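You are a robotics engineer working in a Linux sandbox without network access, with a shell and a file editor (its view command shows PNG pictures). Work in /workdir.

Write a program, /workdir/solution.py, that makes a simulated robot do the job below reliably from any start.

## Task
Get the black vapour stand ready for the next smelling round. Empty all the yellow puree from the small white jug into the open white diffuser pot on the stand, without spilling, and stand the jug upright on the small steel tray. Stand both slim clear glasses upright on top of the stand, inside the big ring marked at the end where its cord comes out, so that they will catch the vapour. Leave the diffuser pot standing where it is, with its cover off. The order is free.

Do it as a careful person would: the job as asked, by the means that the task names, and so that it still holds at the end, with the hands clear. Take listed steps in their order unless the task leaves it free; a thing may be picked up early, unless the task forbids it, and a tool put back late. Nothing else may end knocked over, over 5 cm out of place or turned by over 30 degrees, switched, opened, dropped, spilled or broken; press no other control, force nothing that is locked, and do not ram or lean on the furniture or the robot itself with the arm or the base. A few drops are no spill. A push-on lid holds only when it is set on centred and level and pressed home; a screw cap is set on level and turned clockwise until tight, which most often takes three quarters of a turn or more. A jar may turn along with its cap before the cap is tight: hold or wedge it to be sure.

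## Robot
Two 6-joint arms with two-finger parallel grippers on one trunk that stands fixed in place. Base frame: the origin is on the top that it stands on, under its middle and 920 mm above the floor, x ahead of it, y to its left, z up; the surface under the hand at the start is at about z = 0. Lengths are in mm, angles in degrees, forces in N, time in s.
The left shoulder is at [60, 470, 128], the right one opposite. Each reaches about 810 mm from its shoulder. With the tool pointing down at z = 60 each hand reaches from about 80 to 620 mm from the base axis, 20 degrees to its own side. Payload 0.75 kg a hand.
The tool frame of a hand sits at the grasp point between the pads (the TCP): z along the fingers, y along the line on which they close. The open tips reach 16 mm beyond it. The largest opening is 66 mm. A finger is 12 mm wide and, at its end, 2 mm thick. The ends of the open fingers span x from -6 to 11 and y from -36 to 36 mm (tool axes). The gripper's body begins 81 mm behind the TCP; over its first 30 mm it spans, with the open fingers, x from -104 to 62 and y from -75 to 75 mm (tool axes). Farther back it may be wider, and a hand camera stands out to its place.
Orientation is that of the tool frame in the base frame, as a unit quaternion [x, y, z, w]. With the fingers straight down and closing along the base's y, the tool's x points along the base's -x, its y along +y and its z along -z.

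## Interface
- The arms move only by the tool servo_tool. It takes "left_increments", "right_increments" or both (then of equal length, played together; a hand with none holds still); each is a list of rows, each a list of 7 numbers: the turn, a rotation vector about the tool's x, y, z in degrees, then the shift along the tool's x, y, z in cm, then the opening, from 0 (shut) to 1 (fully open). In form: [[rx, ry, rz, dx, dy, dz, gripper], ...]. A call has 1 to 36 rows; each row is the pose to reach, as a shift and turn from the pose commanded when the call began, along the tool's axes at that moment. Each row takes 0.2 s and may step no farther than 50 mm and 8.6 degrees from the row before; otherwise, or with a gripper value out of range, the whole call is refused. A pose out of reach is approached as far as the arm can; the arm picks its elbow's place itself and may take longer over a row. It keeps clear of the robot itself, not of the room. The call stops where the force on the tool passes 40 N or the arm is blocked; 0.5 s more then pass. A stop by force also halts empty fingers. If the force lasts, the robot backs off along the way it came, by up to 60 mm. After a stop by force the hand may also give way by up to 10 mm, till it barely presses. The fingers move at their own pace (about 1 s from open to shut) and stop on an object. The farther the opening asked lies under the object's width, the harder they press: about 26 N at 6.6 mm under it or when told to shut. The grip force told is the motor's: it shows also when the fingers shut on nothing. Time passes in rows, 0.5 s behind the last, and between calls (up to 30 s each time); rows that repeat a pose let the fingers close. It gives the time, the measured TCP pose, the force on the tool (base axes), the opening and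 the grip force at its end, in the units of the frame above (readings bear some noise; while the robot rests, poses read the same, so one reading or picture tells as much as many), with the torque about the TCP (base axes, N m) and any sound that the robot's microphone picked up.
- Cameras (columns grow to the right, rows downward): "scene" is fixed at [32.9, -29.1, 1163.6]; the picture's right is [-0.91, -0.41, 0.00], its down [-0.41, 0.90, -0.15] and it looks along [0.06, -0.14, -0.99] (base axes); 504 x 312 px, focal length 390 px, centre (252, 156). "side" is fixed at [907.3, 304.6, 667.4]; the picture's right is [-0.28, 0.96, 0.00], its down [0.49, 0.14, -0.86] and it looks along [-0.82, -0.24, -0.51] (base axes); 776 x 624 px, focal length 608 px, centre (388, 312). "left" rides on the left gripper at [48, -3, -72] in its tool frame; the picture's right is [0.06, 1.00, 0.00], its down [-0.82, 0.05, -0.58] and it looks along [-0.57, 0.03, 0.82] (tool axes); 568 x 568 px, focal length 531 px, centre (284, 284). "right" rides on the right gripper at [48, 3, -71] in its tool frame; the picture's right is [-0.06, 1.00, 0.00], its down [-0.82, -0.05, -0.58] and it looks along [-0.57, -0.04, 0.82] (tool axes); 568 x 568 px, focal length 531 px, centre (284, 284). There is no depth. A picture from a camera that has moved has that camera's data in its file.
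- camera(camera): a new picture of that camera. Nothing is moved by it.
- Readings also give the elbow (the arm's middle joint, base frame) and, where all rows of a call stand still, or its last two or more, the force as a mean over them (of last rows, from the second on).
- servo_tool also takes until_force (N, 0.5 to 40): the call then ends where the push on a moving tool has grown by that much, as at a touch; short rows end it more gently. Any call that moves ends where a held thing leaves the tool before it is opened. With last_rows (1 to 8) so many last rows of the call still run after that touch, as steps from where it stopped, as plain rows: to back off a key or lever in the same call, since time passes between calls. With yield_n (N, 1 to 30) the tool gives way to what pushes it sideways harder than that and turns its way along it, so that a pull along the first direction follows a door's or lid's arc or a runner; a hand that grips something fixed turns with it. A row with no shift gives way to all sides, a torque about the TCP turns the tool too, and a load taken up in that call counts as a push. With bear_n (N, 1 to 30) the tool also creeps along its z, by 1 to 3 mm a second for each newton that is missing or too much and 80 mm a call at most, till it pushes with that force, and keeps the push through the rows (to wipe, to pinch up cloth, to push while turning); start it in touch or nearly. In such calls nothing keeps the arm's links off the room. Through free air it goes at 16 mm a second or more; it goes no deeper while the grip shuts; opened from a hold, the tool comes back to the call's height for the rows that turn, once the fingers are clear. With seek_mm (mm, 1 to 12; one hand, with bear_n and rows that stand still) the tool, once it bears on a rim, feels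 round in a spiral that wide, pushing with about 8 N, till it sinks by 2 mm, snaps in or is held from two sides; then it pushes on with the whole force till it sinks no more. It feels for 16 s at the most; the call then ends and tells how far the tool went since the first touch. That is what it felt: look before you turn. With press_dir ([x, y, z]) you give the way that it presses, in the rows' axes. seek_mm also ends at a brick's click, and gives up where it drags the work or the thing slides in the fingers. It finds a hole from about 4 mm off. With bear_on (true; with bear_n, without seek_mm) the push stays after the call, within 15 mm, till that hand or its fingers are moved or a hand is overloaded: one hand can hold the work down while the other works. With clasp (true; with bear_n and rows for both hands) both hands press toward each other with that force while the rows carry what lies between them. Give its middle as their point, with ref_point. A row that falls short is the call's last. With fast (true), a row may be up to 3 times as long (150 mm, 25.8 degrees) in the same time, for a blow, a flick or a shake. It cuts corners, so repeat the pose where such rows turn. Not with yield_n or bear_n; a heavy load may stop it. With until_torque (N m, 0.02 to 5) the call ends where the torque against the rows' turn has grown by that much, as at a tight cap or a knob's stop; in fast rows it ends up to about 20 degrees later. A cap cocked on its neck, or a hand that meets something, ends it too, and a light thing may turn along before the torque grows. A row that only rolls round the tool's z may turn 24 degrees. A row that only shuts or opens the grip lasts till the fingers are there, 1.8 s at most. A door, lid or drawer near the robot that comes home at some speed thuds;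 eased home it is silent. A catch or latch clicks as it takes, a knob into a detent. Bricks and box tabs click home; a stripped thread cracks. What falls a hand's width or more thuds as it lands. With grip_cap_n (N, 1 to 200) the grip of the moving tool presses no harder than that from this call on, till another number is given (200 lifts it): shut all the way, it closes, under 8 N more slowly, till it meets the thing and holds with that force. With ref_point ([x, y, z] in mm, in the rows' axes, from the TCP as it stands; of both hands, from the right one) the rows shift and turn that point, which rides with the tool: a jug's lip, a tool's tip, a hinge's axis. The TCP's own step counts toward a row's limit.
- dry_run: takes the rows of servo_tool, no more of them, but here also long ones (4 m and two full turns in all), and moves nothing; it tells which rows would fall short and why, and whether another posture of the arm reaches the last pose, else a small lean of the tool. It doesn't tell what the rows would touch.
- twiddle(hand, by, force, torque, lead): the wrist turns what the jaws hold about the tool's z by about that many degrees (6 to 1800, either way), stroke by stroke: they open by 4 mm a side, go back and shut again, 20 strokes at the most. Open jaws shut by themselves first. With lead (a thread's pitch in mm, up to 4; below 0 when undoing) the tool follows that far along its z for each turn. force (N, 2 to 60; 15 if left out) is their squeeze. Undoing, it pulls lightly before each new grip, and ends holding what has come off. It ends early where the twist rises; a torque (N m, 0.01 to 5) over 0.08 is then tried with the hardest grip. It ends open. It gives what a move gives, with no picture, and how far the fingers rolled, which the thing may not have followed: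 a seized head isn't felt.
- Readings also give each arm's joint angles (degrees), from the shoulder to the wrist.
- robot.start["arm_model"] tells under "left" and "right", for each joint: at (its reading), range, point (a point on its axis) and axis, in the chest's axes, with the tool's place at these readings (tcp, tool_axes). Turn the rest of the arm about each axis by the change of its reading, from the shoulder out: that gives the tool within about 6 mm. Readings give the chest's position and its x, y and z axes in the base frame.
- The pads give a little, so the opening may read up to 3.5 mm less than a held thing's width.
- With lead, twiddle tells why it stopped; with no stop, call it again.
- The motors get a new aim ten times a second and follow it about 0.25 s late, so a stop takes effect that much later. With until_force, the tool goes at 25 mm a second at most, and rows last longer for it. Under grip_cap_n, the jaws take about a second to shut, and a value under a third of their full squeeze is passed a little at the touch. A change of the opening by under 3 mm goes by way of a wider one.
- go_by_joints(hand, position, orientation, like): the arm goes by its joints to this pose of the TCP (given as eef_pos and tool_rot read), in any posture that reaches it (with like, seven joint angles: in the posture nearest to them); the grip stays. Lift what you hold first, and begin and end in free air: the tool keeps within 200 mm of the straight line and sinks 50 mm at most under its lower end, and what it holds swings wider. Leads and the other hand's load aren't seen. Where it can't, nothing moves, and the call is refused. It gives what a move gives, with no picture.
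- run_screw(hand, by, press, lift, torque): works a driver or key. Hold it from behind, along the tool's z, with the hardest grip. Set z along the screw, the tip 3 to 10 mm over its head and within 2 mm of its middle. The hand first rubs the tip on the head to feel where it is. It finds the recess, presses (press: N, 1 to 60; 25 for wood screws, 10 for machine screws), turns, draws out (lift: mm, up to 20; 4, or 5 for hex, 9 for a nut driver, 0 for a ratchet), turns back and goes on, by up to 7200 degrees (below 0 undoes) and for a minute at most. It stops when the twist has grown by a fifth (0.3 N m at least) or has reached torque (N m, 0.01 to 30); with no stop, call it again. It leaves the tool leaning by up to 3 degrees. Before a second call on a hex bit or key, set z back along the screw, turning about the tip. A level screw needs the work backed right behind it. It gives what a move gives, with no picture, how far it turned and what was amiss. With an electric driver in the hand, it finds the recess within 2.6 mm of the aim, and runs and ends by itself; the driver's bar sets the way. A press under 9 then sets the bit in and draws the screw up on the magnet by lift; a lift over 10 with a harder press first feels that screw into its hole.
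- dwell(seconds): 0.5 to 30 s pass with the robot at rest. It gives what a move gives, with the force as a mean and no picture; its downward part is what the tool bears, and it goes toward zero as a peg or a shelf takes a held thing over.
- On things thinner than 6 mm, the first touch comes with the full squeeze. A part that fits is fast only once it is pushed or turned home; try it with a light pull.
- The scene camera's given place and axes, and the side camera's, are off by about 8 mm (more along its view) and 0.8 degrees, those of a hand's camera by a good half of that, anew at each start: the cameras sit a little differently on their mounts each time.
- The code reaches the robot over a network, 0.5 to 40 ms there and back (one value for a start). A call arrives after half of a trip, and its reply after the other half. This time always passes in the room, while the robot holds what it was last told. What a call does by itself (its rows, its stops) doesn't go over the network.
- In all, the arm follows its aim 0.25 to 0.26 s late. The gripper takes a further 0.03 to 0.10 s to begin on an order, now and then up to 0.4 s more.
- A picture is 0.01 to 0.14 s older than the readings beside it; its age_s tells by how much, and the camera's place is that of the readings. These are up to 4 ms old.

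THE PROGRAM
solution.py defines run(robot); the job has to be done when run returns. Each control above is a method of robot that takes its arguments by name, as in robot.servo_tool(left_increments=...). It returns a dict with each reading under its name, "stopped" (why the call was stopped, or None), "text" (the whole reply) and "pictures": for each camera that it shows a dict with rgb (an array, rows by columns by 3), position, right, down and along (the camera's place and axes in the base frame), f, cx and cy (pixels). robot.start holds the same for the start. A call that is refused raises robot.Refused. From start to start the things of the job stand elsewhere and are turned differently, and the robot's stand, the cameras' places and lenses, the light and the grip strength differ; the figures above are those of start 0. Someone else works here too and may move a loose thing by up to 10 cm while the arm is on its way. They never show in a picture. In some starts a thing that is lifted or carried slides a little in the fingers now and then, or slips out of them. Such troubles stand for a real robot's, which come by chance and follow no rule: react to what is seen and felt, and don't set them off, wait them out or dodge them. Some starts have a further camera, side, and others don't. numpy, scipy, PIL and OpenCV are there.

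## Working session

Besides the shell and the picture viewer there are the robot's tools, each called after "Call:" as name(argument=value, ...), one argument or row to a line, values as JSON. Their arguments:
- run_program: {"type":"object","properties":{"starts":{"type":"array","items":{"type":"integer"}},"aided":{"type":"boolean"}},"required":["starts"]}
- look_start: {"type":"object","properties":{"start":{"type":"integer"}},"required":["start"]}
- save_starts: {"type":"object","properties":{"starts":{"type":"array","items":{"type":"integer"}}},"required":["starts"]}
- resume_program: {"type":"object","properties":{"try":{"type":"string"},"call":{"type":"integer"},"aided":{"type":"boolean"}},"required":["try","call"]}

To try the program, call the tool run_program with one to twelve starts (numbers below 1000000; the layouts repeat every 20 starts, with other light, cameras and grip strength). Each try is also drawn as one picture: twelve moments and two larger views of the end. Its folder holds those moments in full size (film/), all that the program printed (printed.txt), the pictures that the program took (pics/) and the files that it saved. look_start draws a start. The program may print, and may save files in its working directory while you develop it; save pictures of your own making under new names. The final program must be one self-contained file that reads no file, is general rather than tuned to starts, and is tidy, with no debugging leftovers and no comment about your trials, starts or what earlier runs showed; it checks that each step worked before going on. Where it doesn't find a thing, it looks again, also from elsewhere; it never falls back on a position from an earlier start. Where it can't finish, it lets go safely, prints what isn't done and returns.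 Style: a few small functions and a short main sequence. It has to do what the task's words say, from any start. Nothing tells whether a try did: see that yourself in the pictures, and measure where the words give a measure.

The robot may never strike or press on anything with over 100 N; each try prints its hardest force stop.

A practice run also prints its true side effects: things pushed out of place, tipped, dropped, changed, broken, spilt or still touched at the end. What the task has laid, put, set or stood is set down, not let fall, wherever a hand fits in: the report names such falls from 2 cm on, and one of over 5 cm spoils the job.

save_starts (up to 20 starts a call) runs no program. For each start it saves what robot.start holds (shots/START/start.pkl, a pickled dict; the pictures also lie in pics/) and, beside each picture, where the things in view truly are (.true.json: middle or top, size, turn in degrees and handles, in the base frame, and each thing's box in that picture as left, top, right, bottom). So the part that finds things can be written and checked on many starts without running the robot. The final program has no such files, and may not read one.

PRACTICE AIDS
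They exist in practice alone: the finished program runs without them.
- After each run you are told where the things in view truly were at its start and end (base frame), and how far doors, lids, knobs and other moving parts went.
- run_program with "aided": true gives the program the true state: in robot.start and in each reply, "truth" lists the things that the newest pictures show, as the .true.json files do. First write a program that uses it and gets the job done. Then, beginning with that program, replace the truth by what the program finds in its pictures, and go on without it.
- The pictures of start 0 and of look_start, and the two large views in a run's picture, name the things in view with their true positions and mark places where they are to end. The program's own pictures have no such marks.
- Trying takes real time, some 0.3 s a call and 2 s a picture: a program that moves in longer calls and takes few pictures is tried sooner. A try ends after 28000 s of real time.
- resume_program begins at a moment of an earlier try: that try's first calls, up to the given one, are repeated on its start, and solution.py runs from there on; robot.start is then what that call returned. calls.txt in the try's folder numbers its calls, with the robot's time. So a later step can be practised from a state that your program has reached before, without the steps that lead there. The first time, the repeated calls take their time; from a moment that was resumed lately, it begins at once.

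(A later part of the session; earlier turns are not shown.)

Call:
run_program(
  starts=[0],
  aided=true,
)

```text
start 0: the program ran to its end; ended at 23 s after 28 calls; force stops 0; side effects: none; picture: runs/004_start0/film.png
truly, at the start (base frame, mm): milk jug middle [18.0, -255.0, 50.0], turned 13.0 degrees; mist diffuser middle [252.0, -87.0, 114.0], turned -13.0 degrees; catch tray top [252.0, -296.0, 4.0], turned 154.0 degrees; aroma glass middle [76.0, -63.0, 49.0], turned -143.0 degrees; second vapour ring top [296.0, -77.0, 75.0], turned -90.0 degrees; aroma glass middle [66.0, 105.0, 49.0], turned -176.0 degrees; pencil middle [280.0, 525.0, 4.0], turned -2.0 degrees; judge 3 score sheet middle [321.0, 675.0, 3.0]; judge 3 clipboard middle [330.0, 675.0, 7.0], turned -89.0 degrees; diffuser cover middle [480.0, 230.0, 52.0], turned -90.0 degrees; grinder catch tray middle [252.0, -296.0, 7.0], turned 154.0 degrees; black tasting cup middle [585.0, 406.0, 50.0], turned -90.0 degrees; judge 3 clipboard clip middle [450.0, 677.0, 8.0], turned to 1.2 degrees (shut 0.0, open 34.0); water test tube middle [590.0, 603.0, 54.0], turned -88.0 degrees; water test tube middle [589.0, 631.0, 54.0], turned -88.0 degrees; lime syrup test tube middle [613.0, 604.0, 54.0], turned -88.0 degrees
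truly, at the end (base frame, mm): milk jug middle [18.0, -255.0, 50.0], turned 13.0 degrees; mist diffuser middle [252.0, -87.0, 114.0], turned -13.0 degrees; catch tray top [252.0, -296.0, 4.0], turned 154.0 degrees; aroma glass middle [76.0, -63.0, 49.0], turned -143.0 degrees; second vapour ring top [296.0, -77.0, 75.0], turned -90.0 degrees; aroma glass middle [66.0, 105.0, 49.0], turned -176.0 degrees; black vapour stand middle [296.0, 30.0, 43.0], turned -90.0 degrees; grinder catch tray middle [252.0, -296.0, 7.0], turned 154.0 degrees; pencil middle [475.0, 0.0, 4.0], turned -86.0 degrees; diffuser cover middle [480.0, 230.0, 52.0], turned -90.0 degrees; lime syrup test tube middle [586.0, -146.0, 54.0], turned 91.0 degrees; lime syrup test tube middle [587.0, -174.0, 54.0], turned 91.0 degrees; black tasting cup middle [584.0, -3.0, 50.0], turned -90.0 degrees; cherry juice test tube middle [587.0, -201.0, 54.0], turned 91.0 degrees; water test tube middle [609.0, -146.0, 54.0], turned 91.0 degrees; water test tube middle [610.0, -173.0, 54.0], turned 91.0 degrees
truly, parts that move: judge 3 clipboard clip turns from 0 (shut) to 34 (open) degrees: 1.2 at the start, 1.2 to 1.2 on the way, 1.2 at the end; second mist switch turns from 0 (shut) to 50 (open) degrees: -0 at the start, -0 to -0 on the way, -0 at the end; first mist switch turns from 0 (shut) to 50 (open) degrees: -0 at the start, -0 to -0 on the way, -0 at the end
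th: 66.1
right_grasp_force: 0.1
right_joint angles: [63.5, 13.7, 0.0, 72.7, 0.0, 94.9, 3.4]
right_elbow: [116.6, -354.0, 405.5]
chest position: [0.0, 0.1, 128.1]
chest axes: [[1.0, 0.0, 0.0], [0.0, 1.0, 0.0], [0.0, 0.0, 1.0]]
cmd [66, 200, 200] [ 0.683  0.683 -0.183  0.183]
time: 19.1
left_eef_pos: [66.9, 199.7, 196.2]
left_tool_rot: [0.684, 0.686, -0.175, 0.177]
left_wrist_force: [2.1, -8.9, 5.8]
left_wrist_torque: [0.42, 0.04, -0.02]
left_grip_width: 66.2
left_grasp_force: 0.1
left_joint angles: [87.9, -35.0, 0.0, 132.0, 1.0, 54.3, -2.3]
left_elbow: [54.0, 590.7, 406.8]
right_eef_pos: [250.2, -89.3, 224.5]
right_tool_rot: [-0.5, 0.866, -0.006, -0.008]
right_wrist_force: [-6.9, -13.8, -6.1]
right_wrist_torque: [-0.3, 0.05, -0.01]
right_grip_width: 66.1
right_grasp_force: 0.0
right_joint angles: [63.5, 13.9, 0.0, 72.4, 0.0, 94.8, 3.4]
right_elbow: [118.8, -356.0, 407.6]
chest position: [0.0, 0.1, 128.1]
chest axes: [[1.0, 0.0, 0.0], [0.0, 1.0, 0.0], [0.0, 0.0, 1.0]]
cmd [66, 200, 200] [ 0.612  0.612 -0.354  0.354]
time: 20.5
left_eef_pos: [65.2, 199.6, 196.0]
left_tool_rot: [0.618, 0.613, -0.35, 0.346]
left_wrist_force: [0.6, -9.0, 6.2]
left_wrist_torque: [0.35, 0.02, -0.1]
left_grip_width: 66.2
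left_grasp_force: 0.1
left_joint angles: [86.1, -50.4, 0.0, 153.1, 11.9, 18.8, -13.4]
left_elbow: [47.2, 661.6, 364.9]
right_eef_pos: [250.4, -89.0, 224.7]
right_tool_rot: [-0.5, 0.866, -0.005, -0.007]
right_wrist_force: [-6.2, -12.5, -4.4]
right_wrist_torque: [-0.32, 0.07, -0.06]
right_grip_width: 66.1
right_grasp_force: 0.0
right_joint angles: [63.5, 14.0, 0.0, 72.3, 0.0, 94.8, 3.4]
right_elbow: [118.8, -356.0, 407.6]
chest position: [0.0, 0.1, 128.1]
chest axes: [[1.0, 0.0, 0.0], [0.0, 1.0, 0.0], [0.0, 0.0, 1.0]]
cmd [200, 200, 250] [ 0.542  0.542 -0.455  0.455]
time: 22.9
left_eef_pos: [197.3, 201.0, 242.8]
left_tool_rot: [0.542, 0.548, -0.454, 0.447]
left_wrist_force: [-10.2, 1.6, -3.1]
left_wrist_torque: [0.27, -0.09, 0.32]
left_grip_width: 66.2
left_grasp_force: 0.1
left_joint angles: [27.9, -33.1, 0.0, 149.1, 91.9, 60.4, -113.0]
left_elbow: [-39.8, 522.1, 411.6]
right_eef_pos: [250.7, -88.8, 224.8]
right_tool_rot: [-0.5, 0.866, -0.005, -0.007]
right_wrist_force: [-5.0, -9.8, -3.6]
right_wrist_torque: [-0.24, 0.04, -0.04]
right_grip_width: 66.1
right_grasp_force: 0.1
right_joint angles: [63.4, 14.0, 0.0, 72.2, 0.0, 94.8, 3.4]
right_elbow: [116.8, -353.5, 403.6]
chest position: [0.0, 0.1, 128.1]
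chest axes: [[1.0, 0.0, 0.0], [0.0, 1.0, 0.0], [0.0, 0.0, 1.0]]
```

```bash
cd /workdir; ls runs/004_start0 runs/004_start0/*/; head -c 7000 runs/004_start0/printed.txt; cat runs/004_start0/calls.txt | head -40
```

```text
runs/004_start0:
calls.txt
film
film.png
log.pkl
pics
printed.txt
solution.py

runs/004_start0/film/:
00_0s.png
01_0s.png
02_6s.png
03_6s.png
04_6s.png
05_12s.png
06_12s.png
07_19s.png
08_19s.png
09_19s.png
10_23s.png
11_23s.png

runs/004_start0/pics/:
000_left.json
000_left.png
000_right.json
000_right.png
000_scene.json
000_scene.png
000_side.json
000_side.png
002_right.json
002_right.png
006_right.json
006_right.png
009_right.json
009_right.png
011_right.json
011_right.png
013_right.json
013_right.png
016_right.json
016_right.png
018_right.json
018_right.png
020_right.json
020_right.png
022_right.json
022_right.png
024_right.json
024_right.png
027_left.json
027_left.png
029_left.json
029_left.png
031_left.json
031_left.png
/workdir/runs/004_start0 ['.link', 'solution.py', 'printed.txt', 'pics'] True 3.13.15 (main, Aug  5 2026, 12:25:43) [GCC 15.3.0] 2
['Refused', 'start']
cmd [60, -255, 200] [ 0.819 -0.574 -0.    -0.   ]
time: 1.9
left_eef_pos: [300.6, 469.8, 325.3]
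left_tool_rot: [0.001, 1.0, -0.002, -0.004]
left_wrist_force: [0.5, -0.4, 0.9]
left_wrist_torque: [0.04, -0.06, 0.07]
left_grip_width: 66.2
left_grasp_force: 0.1
left_joint angles: [-0.1, -19.2, 0.0, 90.9, 0.2, 108.8, -0.2]
left_elbow: [15.6, 473.0, 431.0]
right_eef_pos: [61.0, -252.8, 196.9]
right_tool_rot: [0.816, -0.577, 0.008, 0.011]
right_wrist_force: [0.9, 11.7, 6.7]
right_wrist_torque: [-0.3, 0.06, -0.03]
right_grip_width: 66.1
right_grasp_force: 0.1
right_joint angles: [89.7, -25.7, 0.0, 121.0, 0.0, 86.2, -19.9]
right_elbow: [60.5, -547.9, 423.3]
chest position: [0.0, 0.1, 128.1]
chest axes: [[1.0, 0.0, 0.0], [0.0, 1.0, 0.0], [0.0, 0.0, 1.0]]
taken dict_keys(['stopped', 'text', 'taken', 'truth', 'pictures'])
time: 2.9
left_eef_pos: [300.6, 469.8, 325.3]
left_tool_rot: [0.001, 1.0, -0.002, -0.004]
left_wrist_force: [-0.1, -0.5, 0.7]
left_wrist_torque: [0.08, -0.02, 0.01]
left_grip_width: 66.2
left_grasp_force: 0.0
left_joint angles: [-0.1, -19.2, 0.0, 90.9, 0.2, 108.8, -0.2]
left_elbow: [15.6, 473.0, 431.0]
right_eef_pos: [60.4, -254.4, 177.8]
right_tool_rot: [0.818, -0.575, 0.004, 0.007]
right_wrist_force: [0.2, 8.5, 5.3]
right_wrist_torque: [-0.32, 0.08, 0.01]
right_grip_width: 66.1
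right_grasp_force: 0.1
right_joint angles: [89.9, -25.8, 0.0, 124.8, 0.0, 82.1, -19.9]
right_elbow: [60.9, -546.3, 423.1]
right joints allow a turn about the tool's z of: [190.0, -150.0]
chest position: [0.0, 0.1, 128.1]
chest axes: [[1.0, 0.0, 0.0], [0.0, 1.0, 0.0], [0.0, 0.0, 1.0]] dict_keys(['stopped', 'text', 'time', 'left_eef_pos', 'left_tool_rot', 'left_wrist_force', 'left_wrist_torque', 'left_grip_width', 'left_grasp_force', 'left_joint angles', 'left_elbow', 'right_eef_pos', 'right_tool_rot', 'right_wrist_force', 'right_wrist_torque', 'right_grip_width', 'right_grasp_force', 'right_joint angles', 'right_elbow', "right joints allow a turn about the tool's z of", 'chest position', 'chest axes', 'truth', 'pictures']) dict_keys([])
{'stopped': None, 'text': 'right hand would fall short: row 2 (row 2: joint 1 at its end (1 is at the shoulder); short by 282.0 mm and 0.0 degrees; no clear posture reaches the last pose from here)', 'right hand would fall short': 'row 2 (row 2: joint 1 at its end (1 is at the shoulder); short by 282.0 mm and 0.0 degrees; no clear posture reaches the last pose from here)', 'truth': [{'name': 'milk jug', 'centre': [18.0, -255.0, 50.0], 'size': [115.0, 75.0, 100.0], 'yaw': 13.0, 'tilt': 0, 'foot_top_z': [0.0, 100.0], 'handles': [[70.0, -243.0, 64.0]]}, {'name': 'mist diffuser', 'centre': [252.0, -87.0, 114.0], 'size': [84.0, 84.0, 78.0], 'yaw': -13.0, 'tilt': 0, 'foot_top_z': [75.0, 153.0]}, {'name': 'catch tray', 'top': [252.0, -296.0, 4.0], 'size': [134.0, 124.0], 'yaw': 154.0}, {'name': 'aroma glass', 'centre': [76.0, -63.0, 49.0], 'size': [39.0, 39.0, 98.0], 'yaw': -143.0, 'tilt': 0, 'foot_top_z': [0.0, 98.0]}, {'name': 'second vapour ring', 'top': [296.0, -77.0, 75.0], 'size': [200.0, 200.0], 'yaw': -90.0}, {'name': 'aroma glass', 'centre':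 [66.0, 105.0, 49.0], 'size': [39.0, 39.0, 98.0], 'yaw': -176.0, 'tilt': 0, 'foot_top_z': [0.0, 98.0]}, {'name': 'grinder catch tray', 'centre': [252.0, -296.0, 7.0], 'size': [140.0, 130.0, 14.0], 'yaw': 154.0, 'tilt': 0, 'foot_top_z': [0.0, 14.0]}, {'name': 'pencil', 'centre': [280.0, 525.0, 4.0], 'size': [172.0, 8.0, 8.0], 'yaw': -2.0, 'tilt': 0, 'foot_top_z': [0.0, 8.0]}, {'name': 'judge 3 score sheet', 'centre': [321.0, 675.0, 3.0], 'corners': [[468.0, 572.0, 3.0], [464.0, 782.0, 3.0], [174.0, 777.0, 3.0], [178.0, 567.0, 3.0]], 'top_z': 3.0}, {'name': 'judge 3 clipboard', 'centre': [330.0, 675.0, 7.0], 'size': [230.0, 320.0, 13.0], 'yaw': -89.0, 'tilt': 0, 'foot_top_z': [0.0, 13.0]}, {'name': 'black vapour stand', 'centre': [296.0, 30.0, 43.0], 'size': [430.0, 220.0, 87.0], 'yaw': -90.0, 'tilt': 0, 'foot_top_z': [0.0, 87.0]}, {'name': 'diffuser cover', 'centre': [480.0, 230.0, 52.0], 'size': [84.0, 82.0, 104.0], 'yaw': -90.0, 'tilt': 0, 'foot_top_z': [0.0, 104.0]}, {'name': 'black tasting cup', 'centre': [585.0, 406.0, 50.0], 'size': [90.0, 88.0, 100.0], 'yaw': -90.0, 'tilt': 0, 'foot_top_z': [0.0, 100.0]}, {'name': 'judge 3 clipboard clip', 'centre': [450.0, 677.0, 8.0], 'handles': [[438.0, 677.0, 17.0]], 'moves': 'turns', 'axis': [-0.02, 1.0, 0.0], 'pivot': [480.0, 678.0, 9.0], 'now': 1.2, 'shut_open': [0.0, 34.0]}, {'name': 'water test tube', 'centre': [590.0, 603.0, 54.0], 'size': [16.0, 16.0, 100.0], 'yaw': -88.0, 'tilt': 1, 'foot_top_z': [4.0, 104.0]}, {'name': 'water test tube', 'centre': [589.0, 631.0, 54.0], 'size': [16.0, 16.0, 100.0], 'yaw': -88.0, 'tilt': 1, 'foot_top_z': [4.0, 104.0]}], 'pictures': {}}
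cmd [18, -255, 150] [ 0.994  0.113 -0.     0.   ]
time: 4.5
left_eef_pos: [300.6, 469.8, 325.3]
left_tool_rot: [0.001, 1.0, -0.002, -0.004]
left_wrist_force: [1.2, -0.4, 1.0]
left_wrist_torque: [0.02, -0.04, 0.08]
left_grip_width: 66.2
left_grasp_force: 0.1
left_joint angles: [-0.1, -19.2, 0.0, 90.9, 0.2, 108.8, -0.2]
left_elbow: [15.6, 473.0, 431.0]
right_eef_pos: [19.1, -255.4, 151.5]
right_tool_rot: [0.994, 0.108, 0.0, -0.002]
right_wrist_force: [0.8, 0.7, 6.4]
right_wrist_torque: [-0.31, -0.05, -0.03]
right_grip_width: 66.1
right_grasp_force: 0.1
right_joint angles: [100.8, -25.0, 0.0, 129.3, 0.0, 75.5, -91.6]
right_elbow: [73.1, -540.6, 424.5]
chest position: [0.0, 0.1, 128.1]
chest axes: [[1.0, 0.0, 0.0], [0.0, 1.0, 0.0], [0.0, 0.0, 1.0]]
cmd [18, -255, 150] [ 0.783 -0.623 -0.    -0.   ]
time: 6.4
left_eef_pos: [300.6, 469.8, 325.2]
left_tool_rot: [0.001, 1.0, -0.002, -0.004]
left_wrist_force: [-0.4, 0.0, 0.1]
left_wrist_torque: [0.05, -0.04, 0.04]
left_grip_width: 66.2
left_grasp_force: 0.1
left_joint angles: [-0.1, -19.2, 0.0, 90.9, 0.2, 108.8, -0.2]
left_elbow: [15.6, 473.0, 431.0]
right_eef_pos: [18.5, -255.2, 150.4]
right_tool_rot: [0.783, -0.622, -0.001, -0.002]
right_wrist_force: [1.1, -0.4, 5.9]
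right_wrist_torque: [-0.31, -0.02, -0.01]
right_grip_width: 66.1
right_grasp_force: 0.0
right_joint angles: [101.0, -24.9, 0.0, 129.4, -0.1, 75.4, -2.2]
right_elbow: [70.7, -541.1, 425.0]
chest position: [0.0, 0.1, 128.1]
chest axes: [[1.0, 0.0, 0.0], [0.0, 1.0, 0.0], [0.0, 0.0, 1.0]]
cmd [130, -255, 180] [ 0.966 -0.    -0.259 -0.   ]
time: 8.8
left_eef_pos: [300.5, 469.9, 325.2]
left_tool_rot: [0.001, 1.0, -0.002, -0.004]
left_wrist_force: [-0.1, -1.4, 0.7]
left_wrist_torque: [0.06, 0.04, 0.06]
left_grip_width: 66.2
left_grasp_force: 0.1
left_joint angles: [-0.1, -19.2, 0.0, 90.9, 0.2, 108.8, -0.2]
left_elbow: [15.6, 473.0, 431.0]
right_eef_pos: [128.3, -257.6, 176.1]
right_tool_rot: [0.966, -0.004, -0.258, 0.006]
right_wrist_force: [-8.3, -8.1, -5.5]
right_wrist_torque: [0.12, -0.34, -0.08]
right_grip_width: 66.1
right_grasp_force: 0.1
right_join1 1.9 s go_by_joints
2 1.9 s camera
3 2.9 s servo_tool
4 2.9 s dry_run
5 4.5 s go_by_joints
6 4.5 s camera
7 6.4 s go_by_joints
8 6.4 s camera
9 8.8 s go_by_joints
10 8.8 s camera
11 9.8 s go_by_joints
12 9.8 s camera
13 11.7 s go_by_joints
14 11.7 s camera
15 13.0 s go_by_joints
16 13.0 s camera
17 14.3 s go_by_joints
18 14.4 s camera
19 15.5 s go_by_joints
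20 15.6 s camera
21 16.6 s go_by_joints
22 16.6 s camera
23 19.1 s go_by_joints
24 19.1 s camera
25 20.5 s go_by_joints
26 20.5 s camera
27 22.9 s go_by_joints
28 22.9 s camera
```

```bash
cd /workdir; cat > mont.py <<'E'
import sys,cv2,numpy as np,os
def mont(files,out,cols=3,scale=1.0,labels=None):
    ims=[cv2.imread(f) if isinstance(f,str) else f.copy() for f in files]
    h=max(i.shape[0] for i in ims); w=max(i.shape[1] for i in ims)
    o=[]
    for k,(f,i) in enumerate(zip(files,ims)):
        c=np.zeros((h,w,3),np.uint8); c[:i.shape[0],:i.shape[1]]=i
        if scale!=1: c=cv2.resize(c,None,fx=scale,fy=scale,interpolation=cv2.INTER_AREA if scale<1 else cv2.INTER_CUBIC)
        lab=labels[k] if labels else (os.path.basename(f)[:-4] if isinstance(f,str) else str(k))
        cv2.putText(c,lab,(4,14),0,0.5,(0,255,255),1); o.append(c)
    while len(o)%cols: o.append(o[0]*0)
    cv2.imwrite(out,np.vstack([np.hstack(o[i:i+cols]) for i in range(0,len(o),cols)]))
if __name__=='__main__':
    mont(sys.argv[4:],sys.argv[1],int(sys.argv[2]),float(sys.argv[3]))
E
P=runs/004_start0/pics; python3 mont.py v/m.png 3 1 $P/00[269]_right.png $P/01[136]_right.png;  python3 mont.py v/m2.png 3 1 $P/018_right.png $P/02[04]_right.png $P/0[23][1-9]_left.png
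```

```text
(no output)
```

View /workdir/v/m.png

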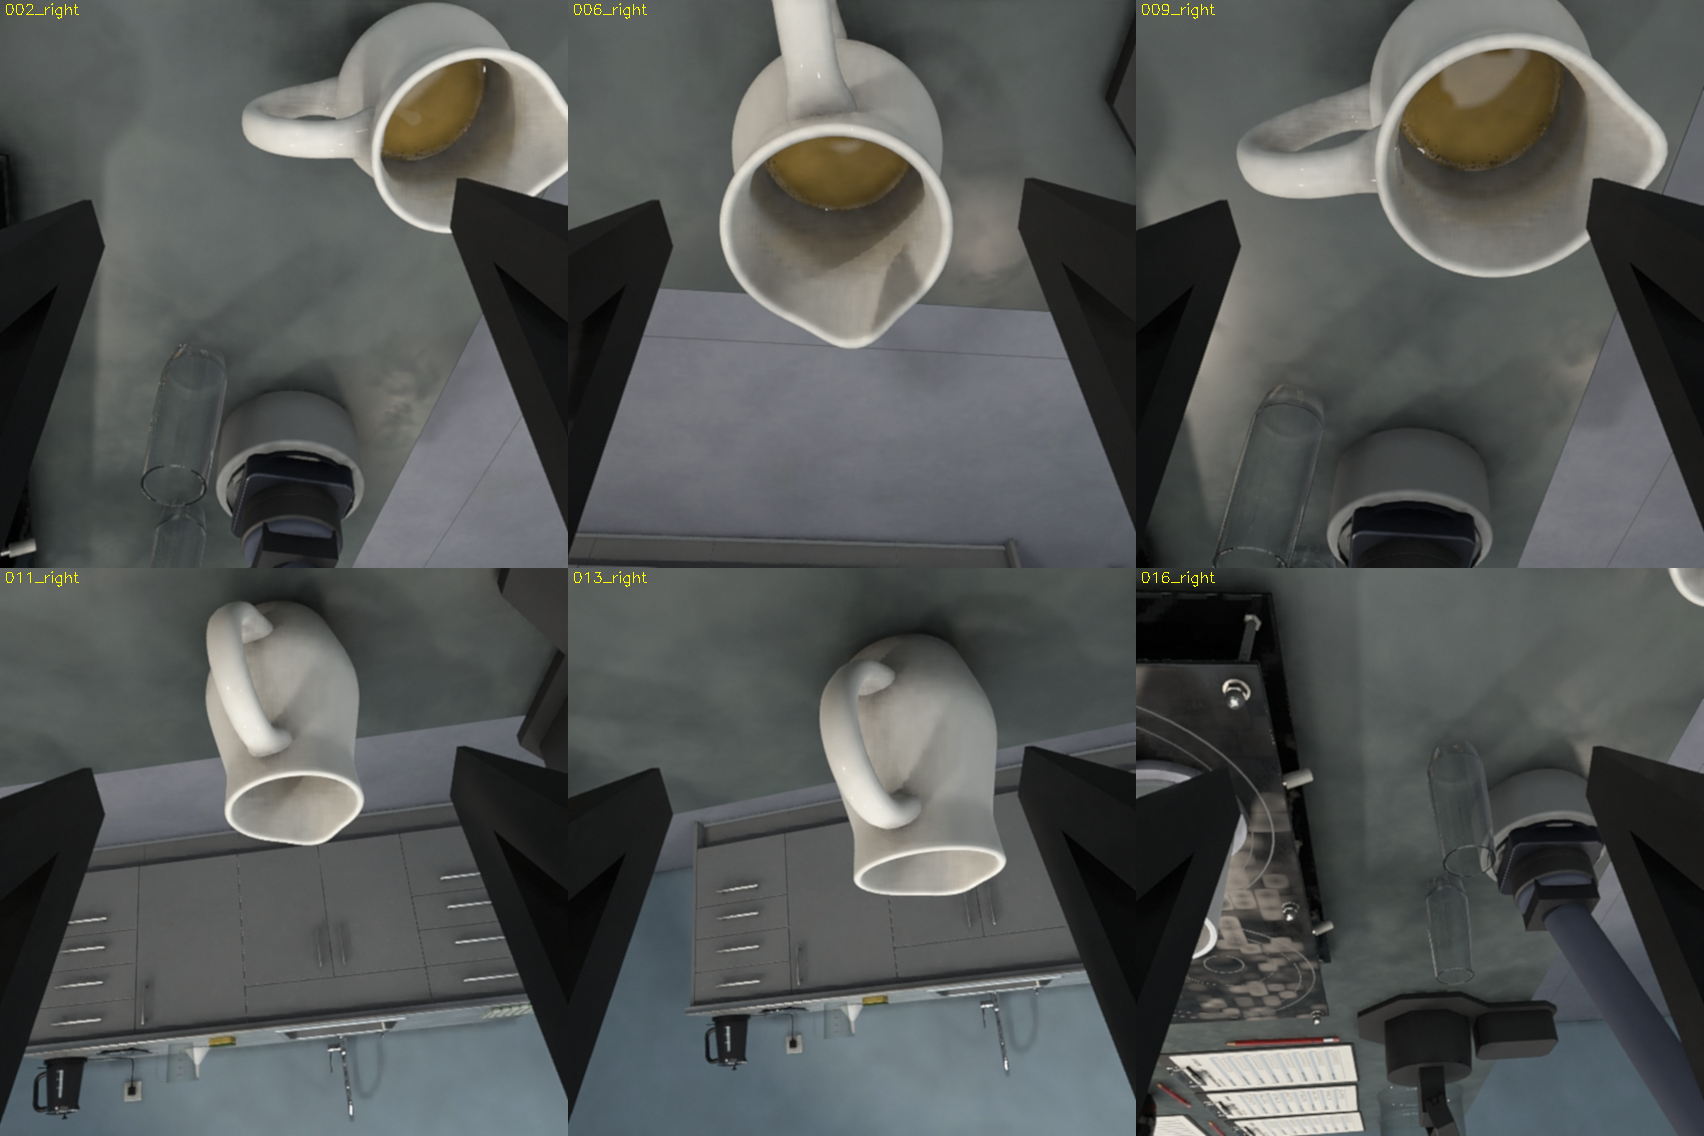

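View /workdir/v/m2.png

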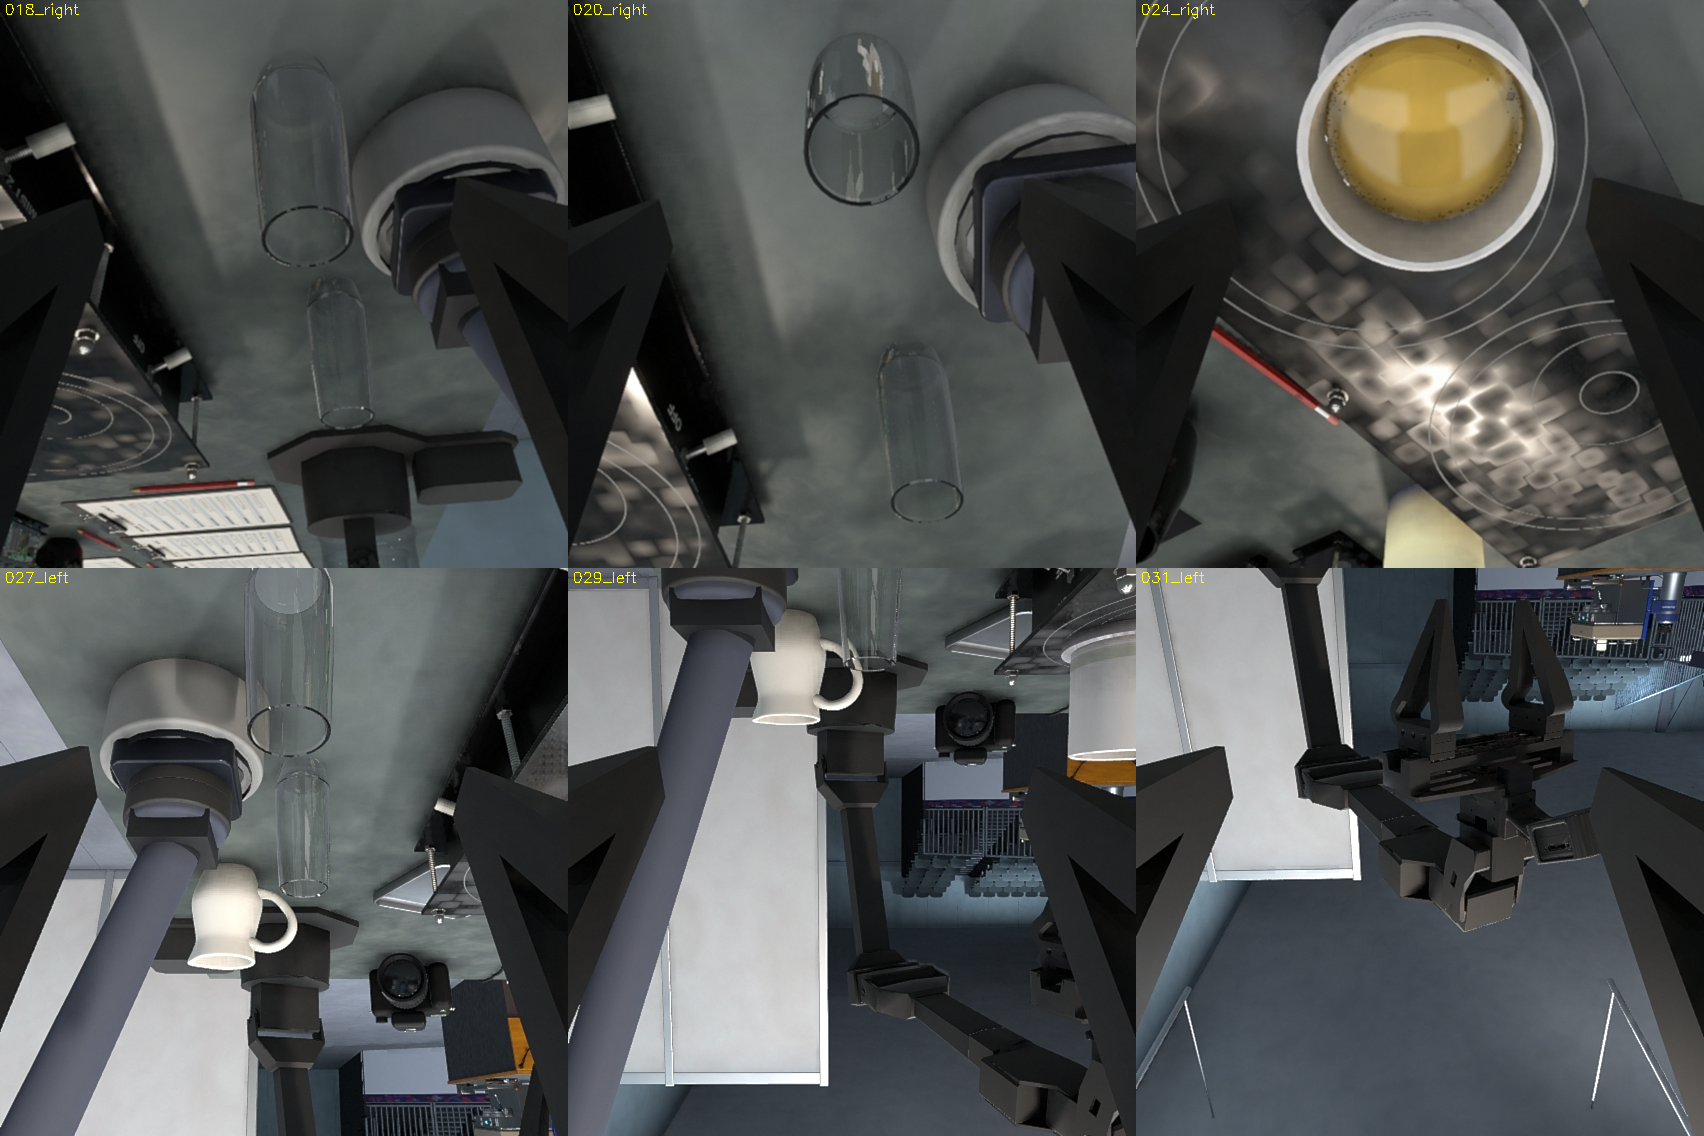

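```bash
cd /workdir; cat > dev.py <<'E'
import pickle, json, glob, numpy as np, cv2
from scipy.spatial.transform import Rotation as Rot
from mont import mont
def start(s): return pickle.load(open(f'/workdir/shots/{s}/start.pkl','rb'))
def truth(s):
    out={}
    for ss in (s,s%20,s%20+20):
      for f in sorted(glob.glob(f'/workdir/shots/{ss}/pics/*.true.json')):
        for t in json.load(open(f))['things']:
            l=out.setdefault(t['name'],[])
            c=t.get('centre',t.get('top'))
            if not any(u.get('centre',u.get('top'))==c for u in l): l.append(t)
    return out
def proj(p,X):
    R=np.array([p['right'],p['down'],p['along']]); c=(np.asarray(X,float)-p['position'])@R.T
    return np.stack([p['cx']+p['f']*c[...,0]/c[...,2],p['cy']+p['f']*c[...,1]/c[...,2]],-1)
def rect(p,c,half,res,z):
    xs=np.arange(-half[0],half[0],res); ys=np.arange(-half[1],half[1],res)
    X,Y=np.meshgrid(-xs,-ys,indexing='ij')
    uv=proj(p,np.stack([X+c[0],Y+c[1],X*0+z],-1)).astype(np.float32)-0.5
    return cv2.remap(p['rgb'],uv[...,0],uv[...,1],cv2.INTER_CUBIC)
E
python3 - <<'E'
from dev import *
ims=[]
for s in (0,8,11,24):
    d=start(s); t=truth(s); c=t['second vapour ring'][0]['top']
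    ims.append(rect(d['pictures']['side'],(c[0],c[1]+107),(130,240),0.6,75)[...,::-1].copy())
mont(ims,'v/m.png',2)
ims=[];lab=[]
for s in range(40):
    d=start(s); t=truth(s); j=t['milk jug'][0]; p=d['pictures']['side']
    v=np.array(j['centre'])-p['position']; az=np.degrees(np.arctan2(v[1],v[0]))-j['yaw']; el=np.degrees(np.arcsin(-v[2]/np.linalg.norm(v)))
    print(s,round(az%180),round(el),round(np.linalg.norm(v)), round(p['f']))
E
```

```text
0 19 30 1219 608
1 158 51 1563 857
2 4 49 1188 742
3 95 62 1011 800
4 22 53 1464 736
5 36 57 1039 620
6 144 33 1545 857
7 91 56 1443 819
8 162 54 1138 518
9 56 61 964 714
10 135 62 952 676
11 168 65 1015 734
12 173 62 990 692
13 54 68 1027 689
14 107 41 1112 490
15 127 65 1018 764
16 53 60 1362 857
17 140 55 1051 603
18 165 52 1467 760
19 134 68 940 718
20 15 31 1200 585
21 165 48 1565 857
22 92 57 1109 526
23 100 62 1020 773
24 13 44 1086 513
25 77 63 980 729
26 177 45 1235 857
27 150 31 1609 833
28 35 65 986 758
29 65 62 1349 857
30 4 47 1408 769
31 28 47 1011 745
32 47 32 1146 616
33 22 38 1300 558
34 3 47 1558 857
35 37 45 1059 730
36 47 54 1347 857
37 120 58 1028 857
38 144 52 1081 514
39 142 31 1561 857
```

View /workdir/v/m.png

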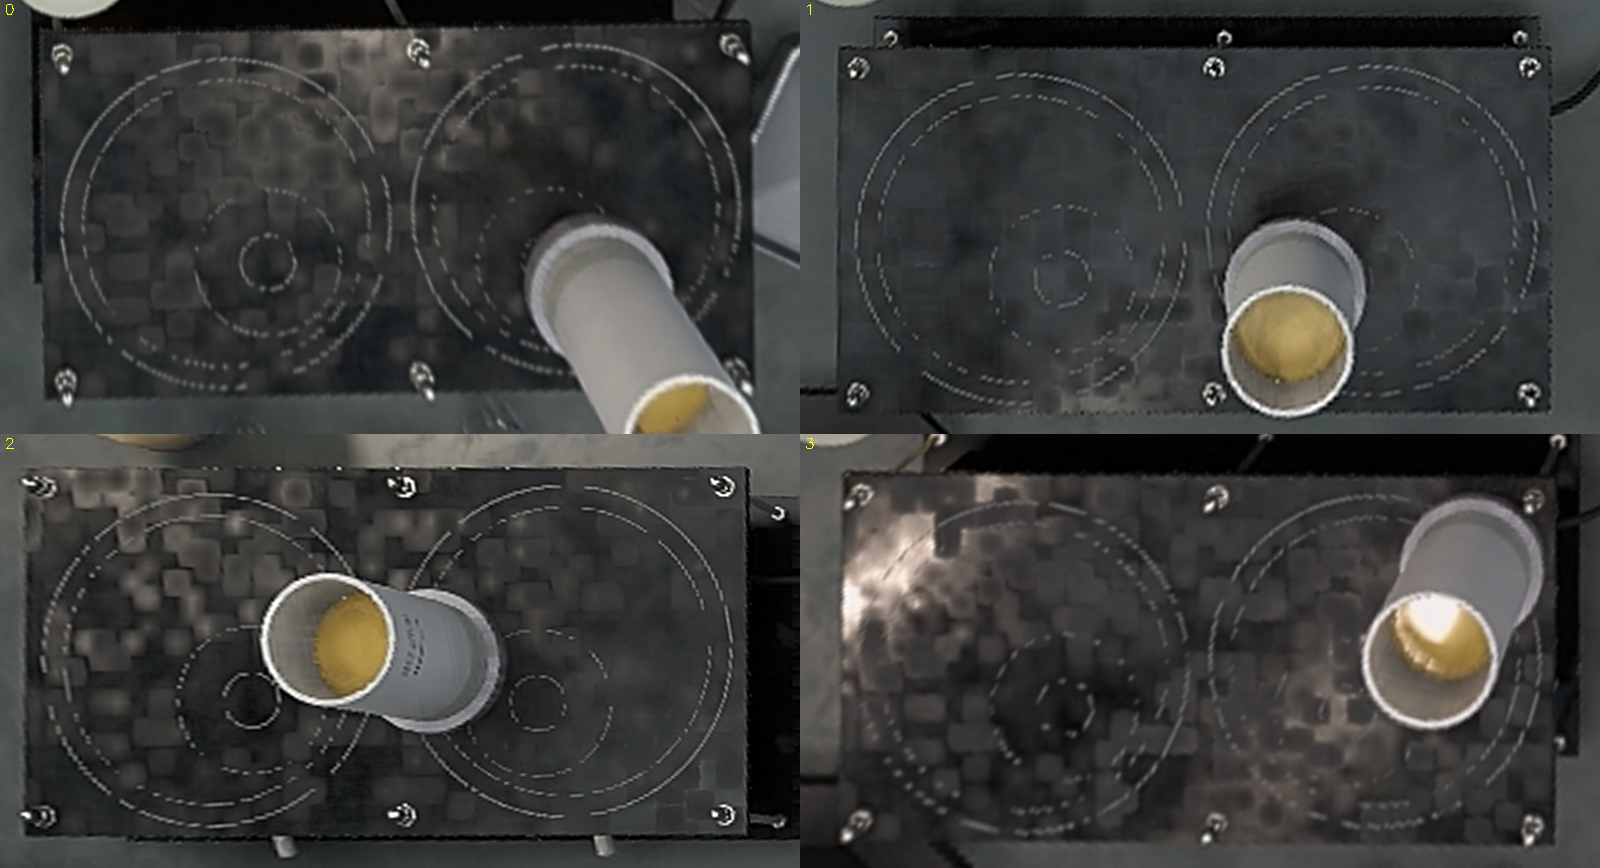

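```bash
cd /workdir; cat > kin.py <<'E'
import numpy as np
from scipy.spatial.transform import Rotation as Rot
SHOULDER={'left':np.array([60.,470,128]),'right':np.array([60.,-470,128])}
SIGN={'left':-1,'right':1}
LOW=np.array([-175,-104,2,-175,-105,-175.]); HIGH=np.array([175,70,178,175,126,175.])
def rz(a):
    a=np.radians(a); c,s=np.cos(a),np.sin(a); o=np.zeros_like(c)
    return np.stack([c,-s,o,s,c,o,o,o,o+1],-1).reshape(c.shape+(3,3))
def ry(a):
    a=np.radians(a); c,s=np.cos(a),np.sin(a); o=np.zeros_like(c)
    return np.stack([c,o,s,o,o+1,o,-s,o,c],-1).reshape(c.shape+(3,3))
def fk(hand,q):
    q=np.asarray(q,float); s=SIGN[hand]
    A=rz(s*q[...,0])@ry(q[...,1]); B=A@ry(q[...,2]); R=B@rz(s*q[...,3])@ry(q[...,4])@rz(s*q[...,5])
    e=SHOULDER[hand]+A@np.array([60.,0,300]); w=e+300*B[...,2]
    return w+199.8*R[...,2],R,e,w
def ik(hand,p,R,flip=False):
    s=SIGN[hand]; w=p-199.8*R[...,2]-SHOULDER[hand]
    r=np.hypot(w[...,0],w[...,1]); d=np.hypot(r,w[...,2]); L=np.hypot(60,300); off=np.degrees(np.arctan2(60,300))
    with np.errstate(invalid='ignore'):
        bend=np.degrees(np.arccos((d*d-L*L-300**2)/(2*L*300))); lift=np.degrees(np.arccos((d*d+L*L-300**2)/(2*L*d)))
    az=np.degrees(np.arctan2(w[...,1],w[...,0])); q2=np.degrees(np.arctan2(r,w[...,2]))-lift-off; q3=bend+off
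    M=np.swapaxes(rz(az)@ry(q2+q3),-1,-2)@R; k=-1 if flip else 1
    q5=k*np.degrees(np.arccos(np.clip(M[...,2,2],-1,1)))
    q4=np.degrees(np.arctan2(k*M[...,1,2],k*M[...,0,2])); q6=np.degrees(np.arctan2(k*M[...,2,1],-k*M[...,2,0]))
    return np.stack([s*az,q2,q3,s*q4,q5,s*q6],-1)
def ok(q,m=3): return np.all((q>LOW+m)&(q<HIGH-m),-1)
def frame(az,pitch,roll=0):
    return rz(np.asarray(az,float))@ry(np.asarray(90.+pitch))@rz(np.asarray(roll,float))
def q6(r,hand): return np.delete(r[hand+'_joint angles'],2)
E
python3 - <<'E'
from kin import *
import pickle
for p,R,r,c in pickle.load(open('runs/004_start0/log.pkl','rb')):
    h=list(c['pictures'])[0]; q=q6(r,h); P,RR,e,w=fk(h,q)
    Rm=Rot.from_quat(r[h+'_tool_rot']).as_matrix()
    print(h,(P-r[h+'_eef_pos']).round(1),np.degrees(Rot.from_matrix(RR.T@Rm).as_rotvec()).round(2),(ik(h,np.array(p,float),R)-q).round(1))
E
cat > solution.py <<'E'
import numpy as np, pickle, sys
sys.path.insert(0,'/workdir')
from kin import *
def run(robot):
    log=[]; rng=np.random.default_rng(int(robot.start['pictures']['scene']['f']*10))
    T={t['name']:t for t in robot.start['truth']}
    def go(hand,p,R,cams=None,tag='stand'):
        q=ik(hand,np.array(p,float),R)
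        if not ok(q): print('no ik',p,q); return
        try:
            r=robot.go_by_joints(hand=hand,position=list(map(float,p)),orientation=Rot.from_matrix(R).as_quat().tolist(),like=np.insert(q,2,0).tolist())
        except robot.Refused as e:
            print('refused',p,e); return
        r=robot.dwell(seconds=0.5)
        for cam in cams or [hand]:
            c=robot.camera(camera=cam); log.append((tag,hand,p,R,r,c))
        return c
    ring=np.array(T['second vapour ring']['top'])
    for hand in ('right','left'):
        n=0
        while n<14:
            R=frame(rng.uniform(-180,180),rng.uniform(35,110),rng.uniform(-30,30))
            tgt=ring+[rng.uniform(-40,40),107+rng.uniform(-120,120),0]
            look=R@np.array([-0.57,0,0.82])
            if look[2]>-0.45: continue
            cam=tgt-look*rng.uniform(280,480); p=cam-R@np.array([48,0,-72])
            q=ik(hand,p,R)
            if not ok(q,8) or p[2]<250 or np.hypot(p[0],p[1])<200 or p[0]<120 or abs(q[3])>90 or abs(q[5])>120: continue
            if go(hand,p,R): n+=1
        go(hand,[300,-470*SIGN[hand],330],frame(0,90),tag='home')
    pickle.dump(log,open('log.pkl','wb'))
E
```

```text
right [ 0.1  0.3 -0. ] [0.01 0.07 0.13] [ 0.3 -1.6  0.5  0.  -0.5 -0.1]
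right [-0.1  0.5 -0.1] [ 0.03  0.02 -0.  ] [ 0.3  0.2  0.1  0.  -0.1 -0.3]
right [0.1 0.1 0.1] [ 0.01 -0.14  0.15] [ 0.1  0.1 -0.   0.1 -0.   0.3]
right [0.2 0.2 0.1] [-0.01  0.02  0.04] [-0.2  0.1 -0.8  0.4  0.4 -0.5]
right [ 0.5  0.1 -0.3] [ 0.   -0.01 -0.04] [-0.3  0.   0.5  0.6 -0.2 -0.1]
right [ 0.2  0.4 -0.2] [ 0.07 -0.11  0.15] [ 0.2 -1.3 -0.8 -0.1 -0.2  0.4]
right [ 0.3  0.3 -0. ] [-0.04 -0.07 -0.  ] [ 0.4  0.2 -0.9 -0.1 -0.3  0.4]
right [-0.1  0.3 -0.4] [-0.05 -0.13 -0.04] [ 0.1 -0.1 -1.   0.   0.4 -0.1]
right [ 0.1  0.3 -0.1] [-0.08 -0.09  0.08] [-0.3 -2.3 -0.6 -0.  -0.   0.2]
right [-0.   0.2 -0.2] [ 0.   -0.06 -0.  ] [-0.1  0.  -1.1 -0.  -0.2 -0. ]
left [ 0.2 -0.4  0.2] [-0.   -0.1   0.01] [ 0.1 -1.   0.3  0.3 -0.6 -0.2]
left [-0.1 -0.3  0.5] [ 0.01 -0.01  0.09] [ 0.4 -0.8  0.2 -2.  -0.6  2.3]
left [ 0.  -0.2 -0.3] [-0.05 -0.15  0.01] [-0.3 -0.  -0.9  0.5  0.5 -0.3]
```

Call:
run_program(
  starts=[0,1,10],
  aided=true,
)

```text
start 0: the program ran to its end; ended at 89 s after 90 calls; force stops 0; side effects: none; picture: runs/005_start0/film.png
truly, at the start (base frame, mm): milk jug middle [18.0, -255.0, 50.0], turned 13.0 degrees; mist diffuser middle [252.0, -87.0, 114.0], turned -13.0 degrees; catch tray top [252.0, -296.0, 4.0], turned 154.0 degrees; aroma glass middle [76.0, -63.0, 49.0], turned -143.0 degrees; second vapour ring top [296.0, -77.0, 75.0], turned -90.0 degrees; aroma glass middle [66.0, 105.0, 49.0], turned -176.0 degrees; pencil middle [280.0, 525.0, 4.0], turned -2.0 degrees; judge 3 score sheet middle [321.0, 675.0, 3.0]; judge 3 clipboard middle [330.0, 675.0, 7.0], turned -89.0 degrees; diffuser cover middle [480.0, 230.0, 52.0], turned -90.0 degrees; grinder catch tray middle [252.0, -296.0, 7.0], turned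 154.0 degrees; black tasting cup middle [585.0, 406.0, 50.0], turned -90.0 degrees; judge 3 clipboard clip middle [450.0, 677.0, 8.0], turned to 1.2 degrees (shut 0.0, open 34.0); water test tube middle [590.0, 603.0, 54.0], turned -88.0 degrees; water test tube middle [589.0, 631.0, 54.0], turned -88.0 degrees; lime syrup test tube middle [613.0, 604.0, 54.0], turned -88.0 degrees
truly, at the end (base frame, mm): milk jug middle [18.0, -255.0, 50.0], turned 13.0 degrees; mist diffuser middle [252.0, -87.0, 114.0], turned -13.0 degrees; catch tray top [252.0, -296.0, 4.0], turned 154.0 degrees; aroma glass middle [76.0, -63.0, 49.0], turned -143.0 degrees; second vapour ring top [296.0, -77.0, 75.0], turned -90.0 degrees; aroma glass middle [66.0, 105.0, 49.0], turned -176.0 degrees; pencil middle [280.0, 525.0, 4.0], turned -2.0 degrees; black photo camera middle [275.0, -668.0, 56.0], turned -165.0 degrees; grinder catch tray middle [252.0, -296.0, 7.0], turned 154.0 degrees; judge 3 score sheet middle [321.0, 675.0, 3.0]; judge 3 clipboard middle [330.0, 675.0, 7.0], turned -89.0 degrees; diffuser cover middle [480.0, 230.0, 52.0], turned -90.0 degrees; black tasting cup middle [585.0, 406.0, 50.0], turned -90.0 degrees; judge 3 clipboard clip middle [450.0, 677.0, 8.0], turned to 1.2 degrees (shut 0.0, open 34.0); water test tube middle [590.0, 603.0, 54.0], turned -88.0 degrees; black tasting cup middle [610.0, -450.0, 50.0], turned -90.0 degrees
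truly, parts that move: judge 3 clipboard clip turns from 0 (shut) to 34 (open) degrees: 1.2 at the start, 1.2 to 1.2 on the way, 1.2 at the end; second mist switch turns from 0 (shut) to 50 (open) degrees: -0 at the start, -0 to -0 on the way, -0 at the end; first mist switch turns from 0 (shut) to 50 (open) degrees: -0 at the start, -0 to -0 on the way, -0 at the end

start 1: the program ran to its end; ended at 81 s after 90 calls; force stops 0; side effects: none; picture: runs/005_start1/film.png
truly, at the start (base frame, mm): milk jug middle [-6.0, -165.0, 50.0], turned -90.0 degrees; mist diffuser middle [259.0, -14.0, 114.0], turned -148.0 degrees; catch tray top [209.0, -333.0, 4.0], turned 2.0 degrees; aroma glass middle [73.0, 90.0, 49.0], turned -7.0 degrees; second vapour ring top [296.0, 23.0, 75.0], turned -90.0 degrees; aroma glass middle [59.0, 186.0, 49.0], turned -73.0 degrees; diffuser cover middle [480.0, 330.0, 52.0], turned -90.0 degrees; pencil middle [280.0, 625.0, 4.0], turned -2.0 degrees; black tasting cup middle [585.0, 506.0, 50.0], turned -90.0 degrees; grinder catch tray middle [209.0, -333.0, 7.0], turned 2.0 degrees; pear juice test tube middle [592.0, 387.0, 54.0], turned -92.0 degrees; water test tube middle [591.0, 359.0, 54.0], turned -92.0 degrees; water test tube middle [590.0, 332.0, 54.0], turned -92.0 degrees; cherry juice test tube middle [615.0, 386.0, 54.0], turned -92.0 degrees; lime syrup test tube middle [614.0, 358.0, 54.0], turned -92.0 degrees; lime syrup test tube middle [613.0, 331.0, 54.0], turned -92.0 degrees
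truly, at the end (base frame, mm): milk jug middle [-6.0, -165.0, 50.0], turned -90.0 degrees; mist diffuser middle [259.0, -14.0, 114.0], turned -148.0 degrees; catch tray top [209.0, -333.0, 4.0], turned 2.0 degrees; aroma glass middle [73.0, 90.0, 49.0], turned -7.0 degrees; second vapour ring top [296.0, 23.0, 75.0], turned -90.0 degrees; aroma glass middle [59.0, 186.0, 49.0], turned -73.0 degrees; black photo camera middle [275.0, -568.0, 56.0], turned -165.0 degrees; diffuser cover middle [480.0, 330.0, 52.0], turned -90.0 degrees; pencil middle [280.0, 625.0, 4.0], turned -2.0 degrees; grinder catch tray middle [209.0, -333.0, 7.0], turned 2.0 degrees; black tasting cup middle [585.0, 506.0, 50.0], turned -90.0 degrees; pear juice test tube middle [592.0, 387.0, 54.0], turned -92.0 degrees; black vapour stand cord middle [456.0, -486.0, -48.0]; pear juice test tube middle [607.0, -496.0, 54.0], turned -91.0 degrees; water test tube middle [591.0, 359.0, 54.0], turned -92.0 degrees; water test tube middle [607.0, -524.0, 54.0], turned -91.0 degrees
truly, parts that move: second mist switch turns from 0 (shut) to 50 (open) degrees: -0 at the start, -0 to -0 on the way, -0 at the end; first mist switch turns from 0 (shut) to 50 (open) degrees: -0 at the start, -0 to -0 on the way, -0 at the end

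start 10: the program ran to its end; ended at 79 s after 90 calls; force stops 0; side effects: none; picture: runs/005_start10/film.png
truly, at the start (base frame, mm): milk jug middle [94.0, -262.0, 50.0], turned 176.0 degrees; mist diffuser middle [296.0, 16.0, 114.0], turned 76.0 degrees; catch tray top [260.0, -210.0, 4.0], turned -90.0 degrees; aroma glass middle [139.0, 3.0, 49.0], turned 151.0 degrees; second vapour ring top [296.0, 23.0, 75.0], turned -90.0 degrees; aroma glass middle [27.0, 174.0, 49.0], turned -105.0 degrees; black photo camera middle [275.0, -568.0, 56.0], turned -165.0 degrees; diffuser cover middle [480.0, 330.0, 52.0], turned -90.0 degrees; pencil middle [280.0, 625.0, 4.0], turned -2.0 degrees; black tasting cup middle [585.0, 506.0, 50.0], turned -90.0 degrees; black vapour stand cord middle [456.0, -486.0, -48.0]; pear juice test tube middle [592.0, 387.0, 54.0], turned -92.0 degrees; pear juice test tube middle [607.0, -496.0, 54.0], turned -91.0 degrees; water test tube middle [591.0, 359.0, 54.0], turned -92.0 degrees; water test tube middle [607.0, -524.0, 54.0], turned -91.0 degrees; grinder catch tray middle [260.0, -210.0, 7.0], turned -90.0 degrees
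truly, at the end (base frame, mm): milk jug middle [94.0, -262.0, 50.0], turned 176.0 degrees; mist diffuser middle [296.0, 16.0, 114.0], turned 76.0 degrees; catch tray top [260.0, -210.0, 4.0], turned -90.0 degrees; aroma glass middle [139.0, 3.0, 49.0], turned 151.0 degrees; second vapour ring top [296.0, 23.0, 75.0], turned -90.0 degrees; aroma glass middle [27.0, 174.0, 49.0], turned -105.0 degrees; black photo camera middle [275.0, -568.0, 56.0], turned -165.0 degrees; diffuser cover middle [480.0, 330.0, 52.0], turned -90.0 degrees; pencil middle [280.0, 625.0, 4.0], turned -2.0 degrees; black tasting cup middle [585.0, 506.0, 50.0], turned -90.0 degrees; pear juice test tube middle [592.0, 387.0, 54.0], turned -92.0 degrees; black vapour stand cord middle [456.0, -486.0, -48.0]; pear juice test tube middle [607.0, -496.0, 54.0], turned -91.0 degrees; water test tube middle [591.0, 359.0, 54.0], turned -92.0 degrees; water test tube middle [607.0, -524.0, 54.0], turned -91.0 degrees; grinder catch tray middle [260.0, -210.0, 7.0], turned -90.0 degrees
truly, parts that move: second mist switch turns from 0 (shut) to 50 (open) degrees: -0 at the start, -0 to -0 on the way, -0 at the end; first mist switch turns from 0 (shut) to 50 (open) degrees: -0 at the start, -0 to -0 on the way, -0 at the end
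```

```bash
cd /workdir; cat >> dev.py <<'E'
def circle(c,r,n=72):
    a=np.linspace(0,2*np.pi,n,endpoint=False); return np.asarray(c,float)+r*np.stack([np.cos(a),np.sin(a),0*a],-1)
def draw(im,p,X,col=(0,255,0),r=1):
    X=np.asarray(X,float).reshape(-1,3); X=X[(X-p['position'])@p['along']>10]
    for u in proj(p,X):
        if np.abs(u).max()<5000: cv2.circle(im,(int(u[0]),int(u[1])),r,col,-1) if r else cv2.line(im,(int(u[0]),int(u[1])),(int(u[0]),int(u[1])),col)
def bgr(p): return p['rgb'][...,::-1].copy()
E
python3 - <<'E'
from dev import *
log=pickle.load(open('runs/005_start0/log.pkl','rb')); ims=[]
for tag,h,P,R,r,c in log[:3]+log[15:18]:
    p=c['pictures'][h]; im=bgr(p)
    for y in(-77,137): draw(im,p,circle((296,y,75),99))
    draw(im,p,circle((252,-87,153),37),(0,0,255)); ims.append(im)
mont(ims,'v/m.png',3,0.9)
E
```

```text
(no output)
```

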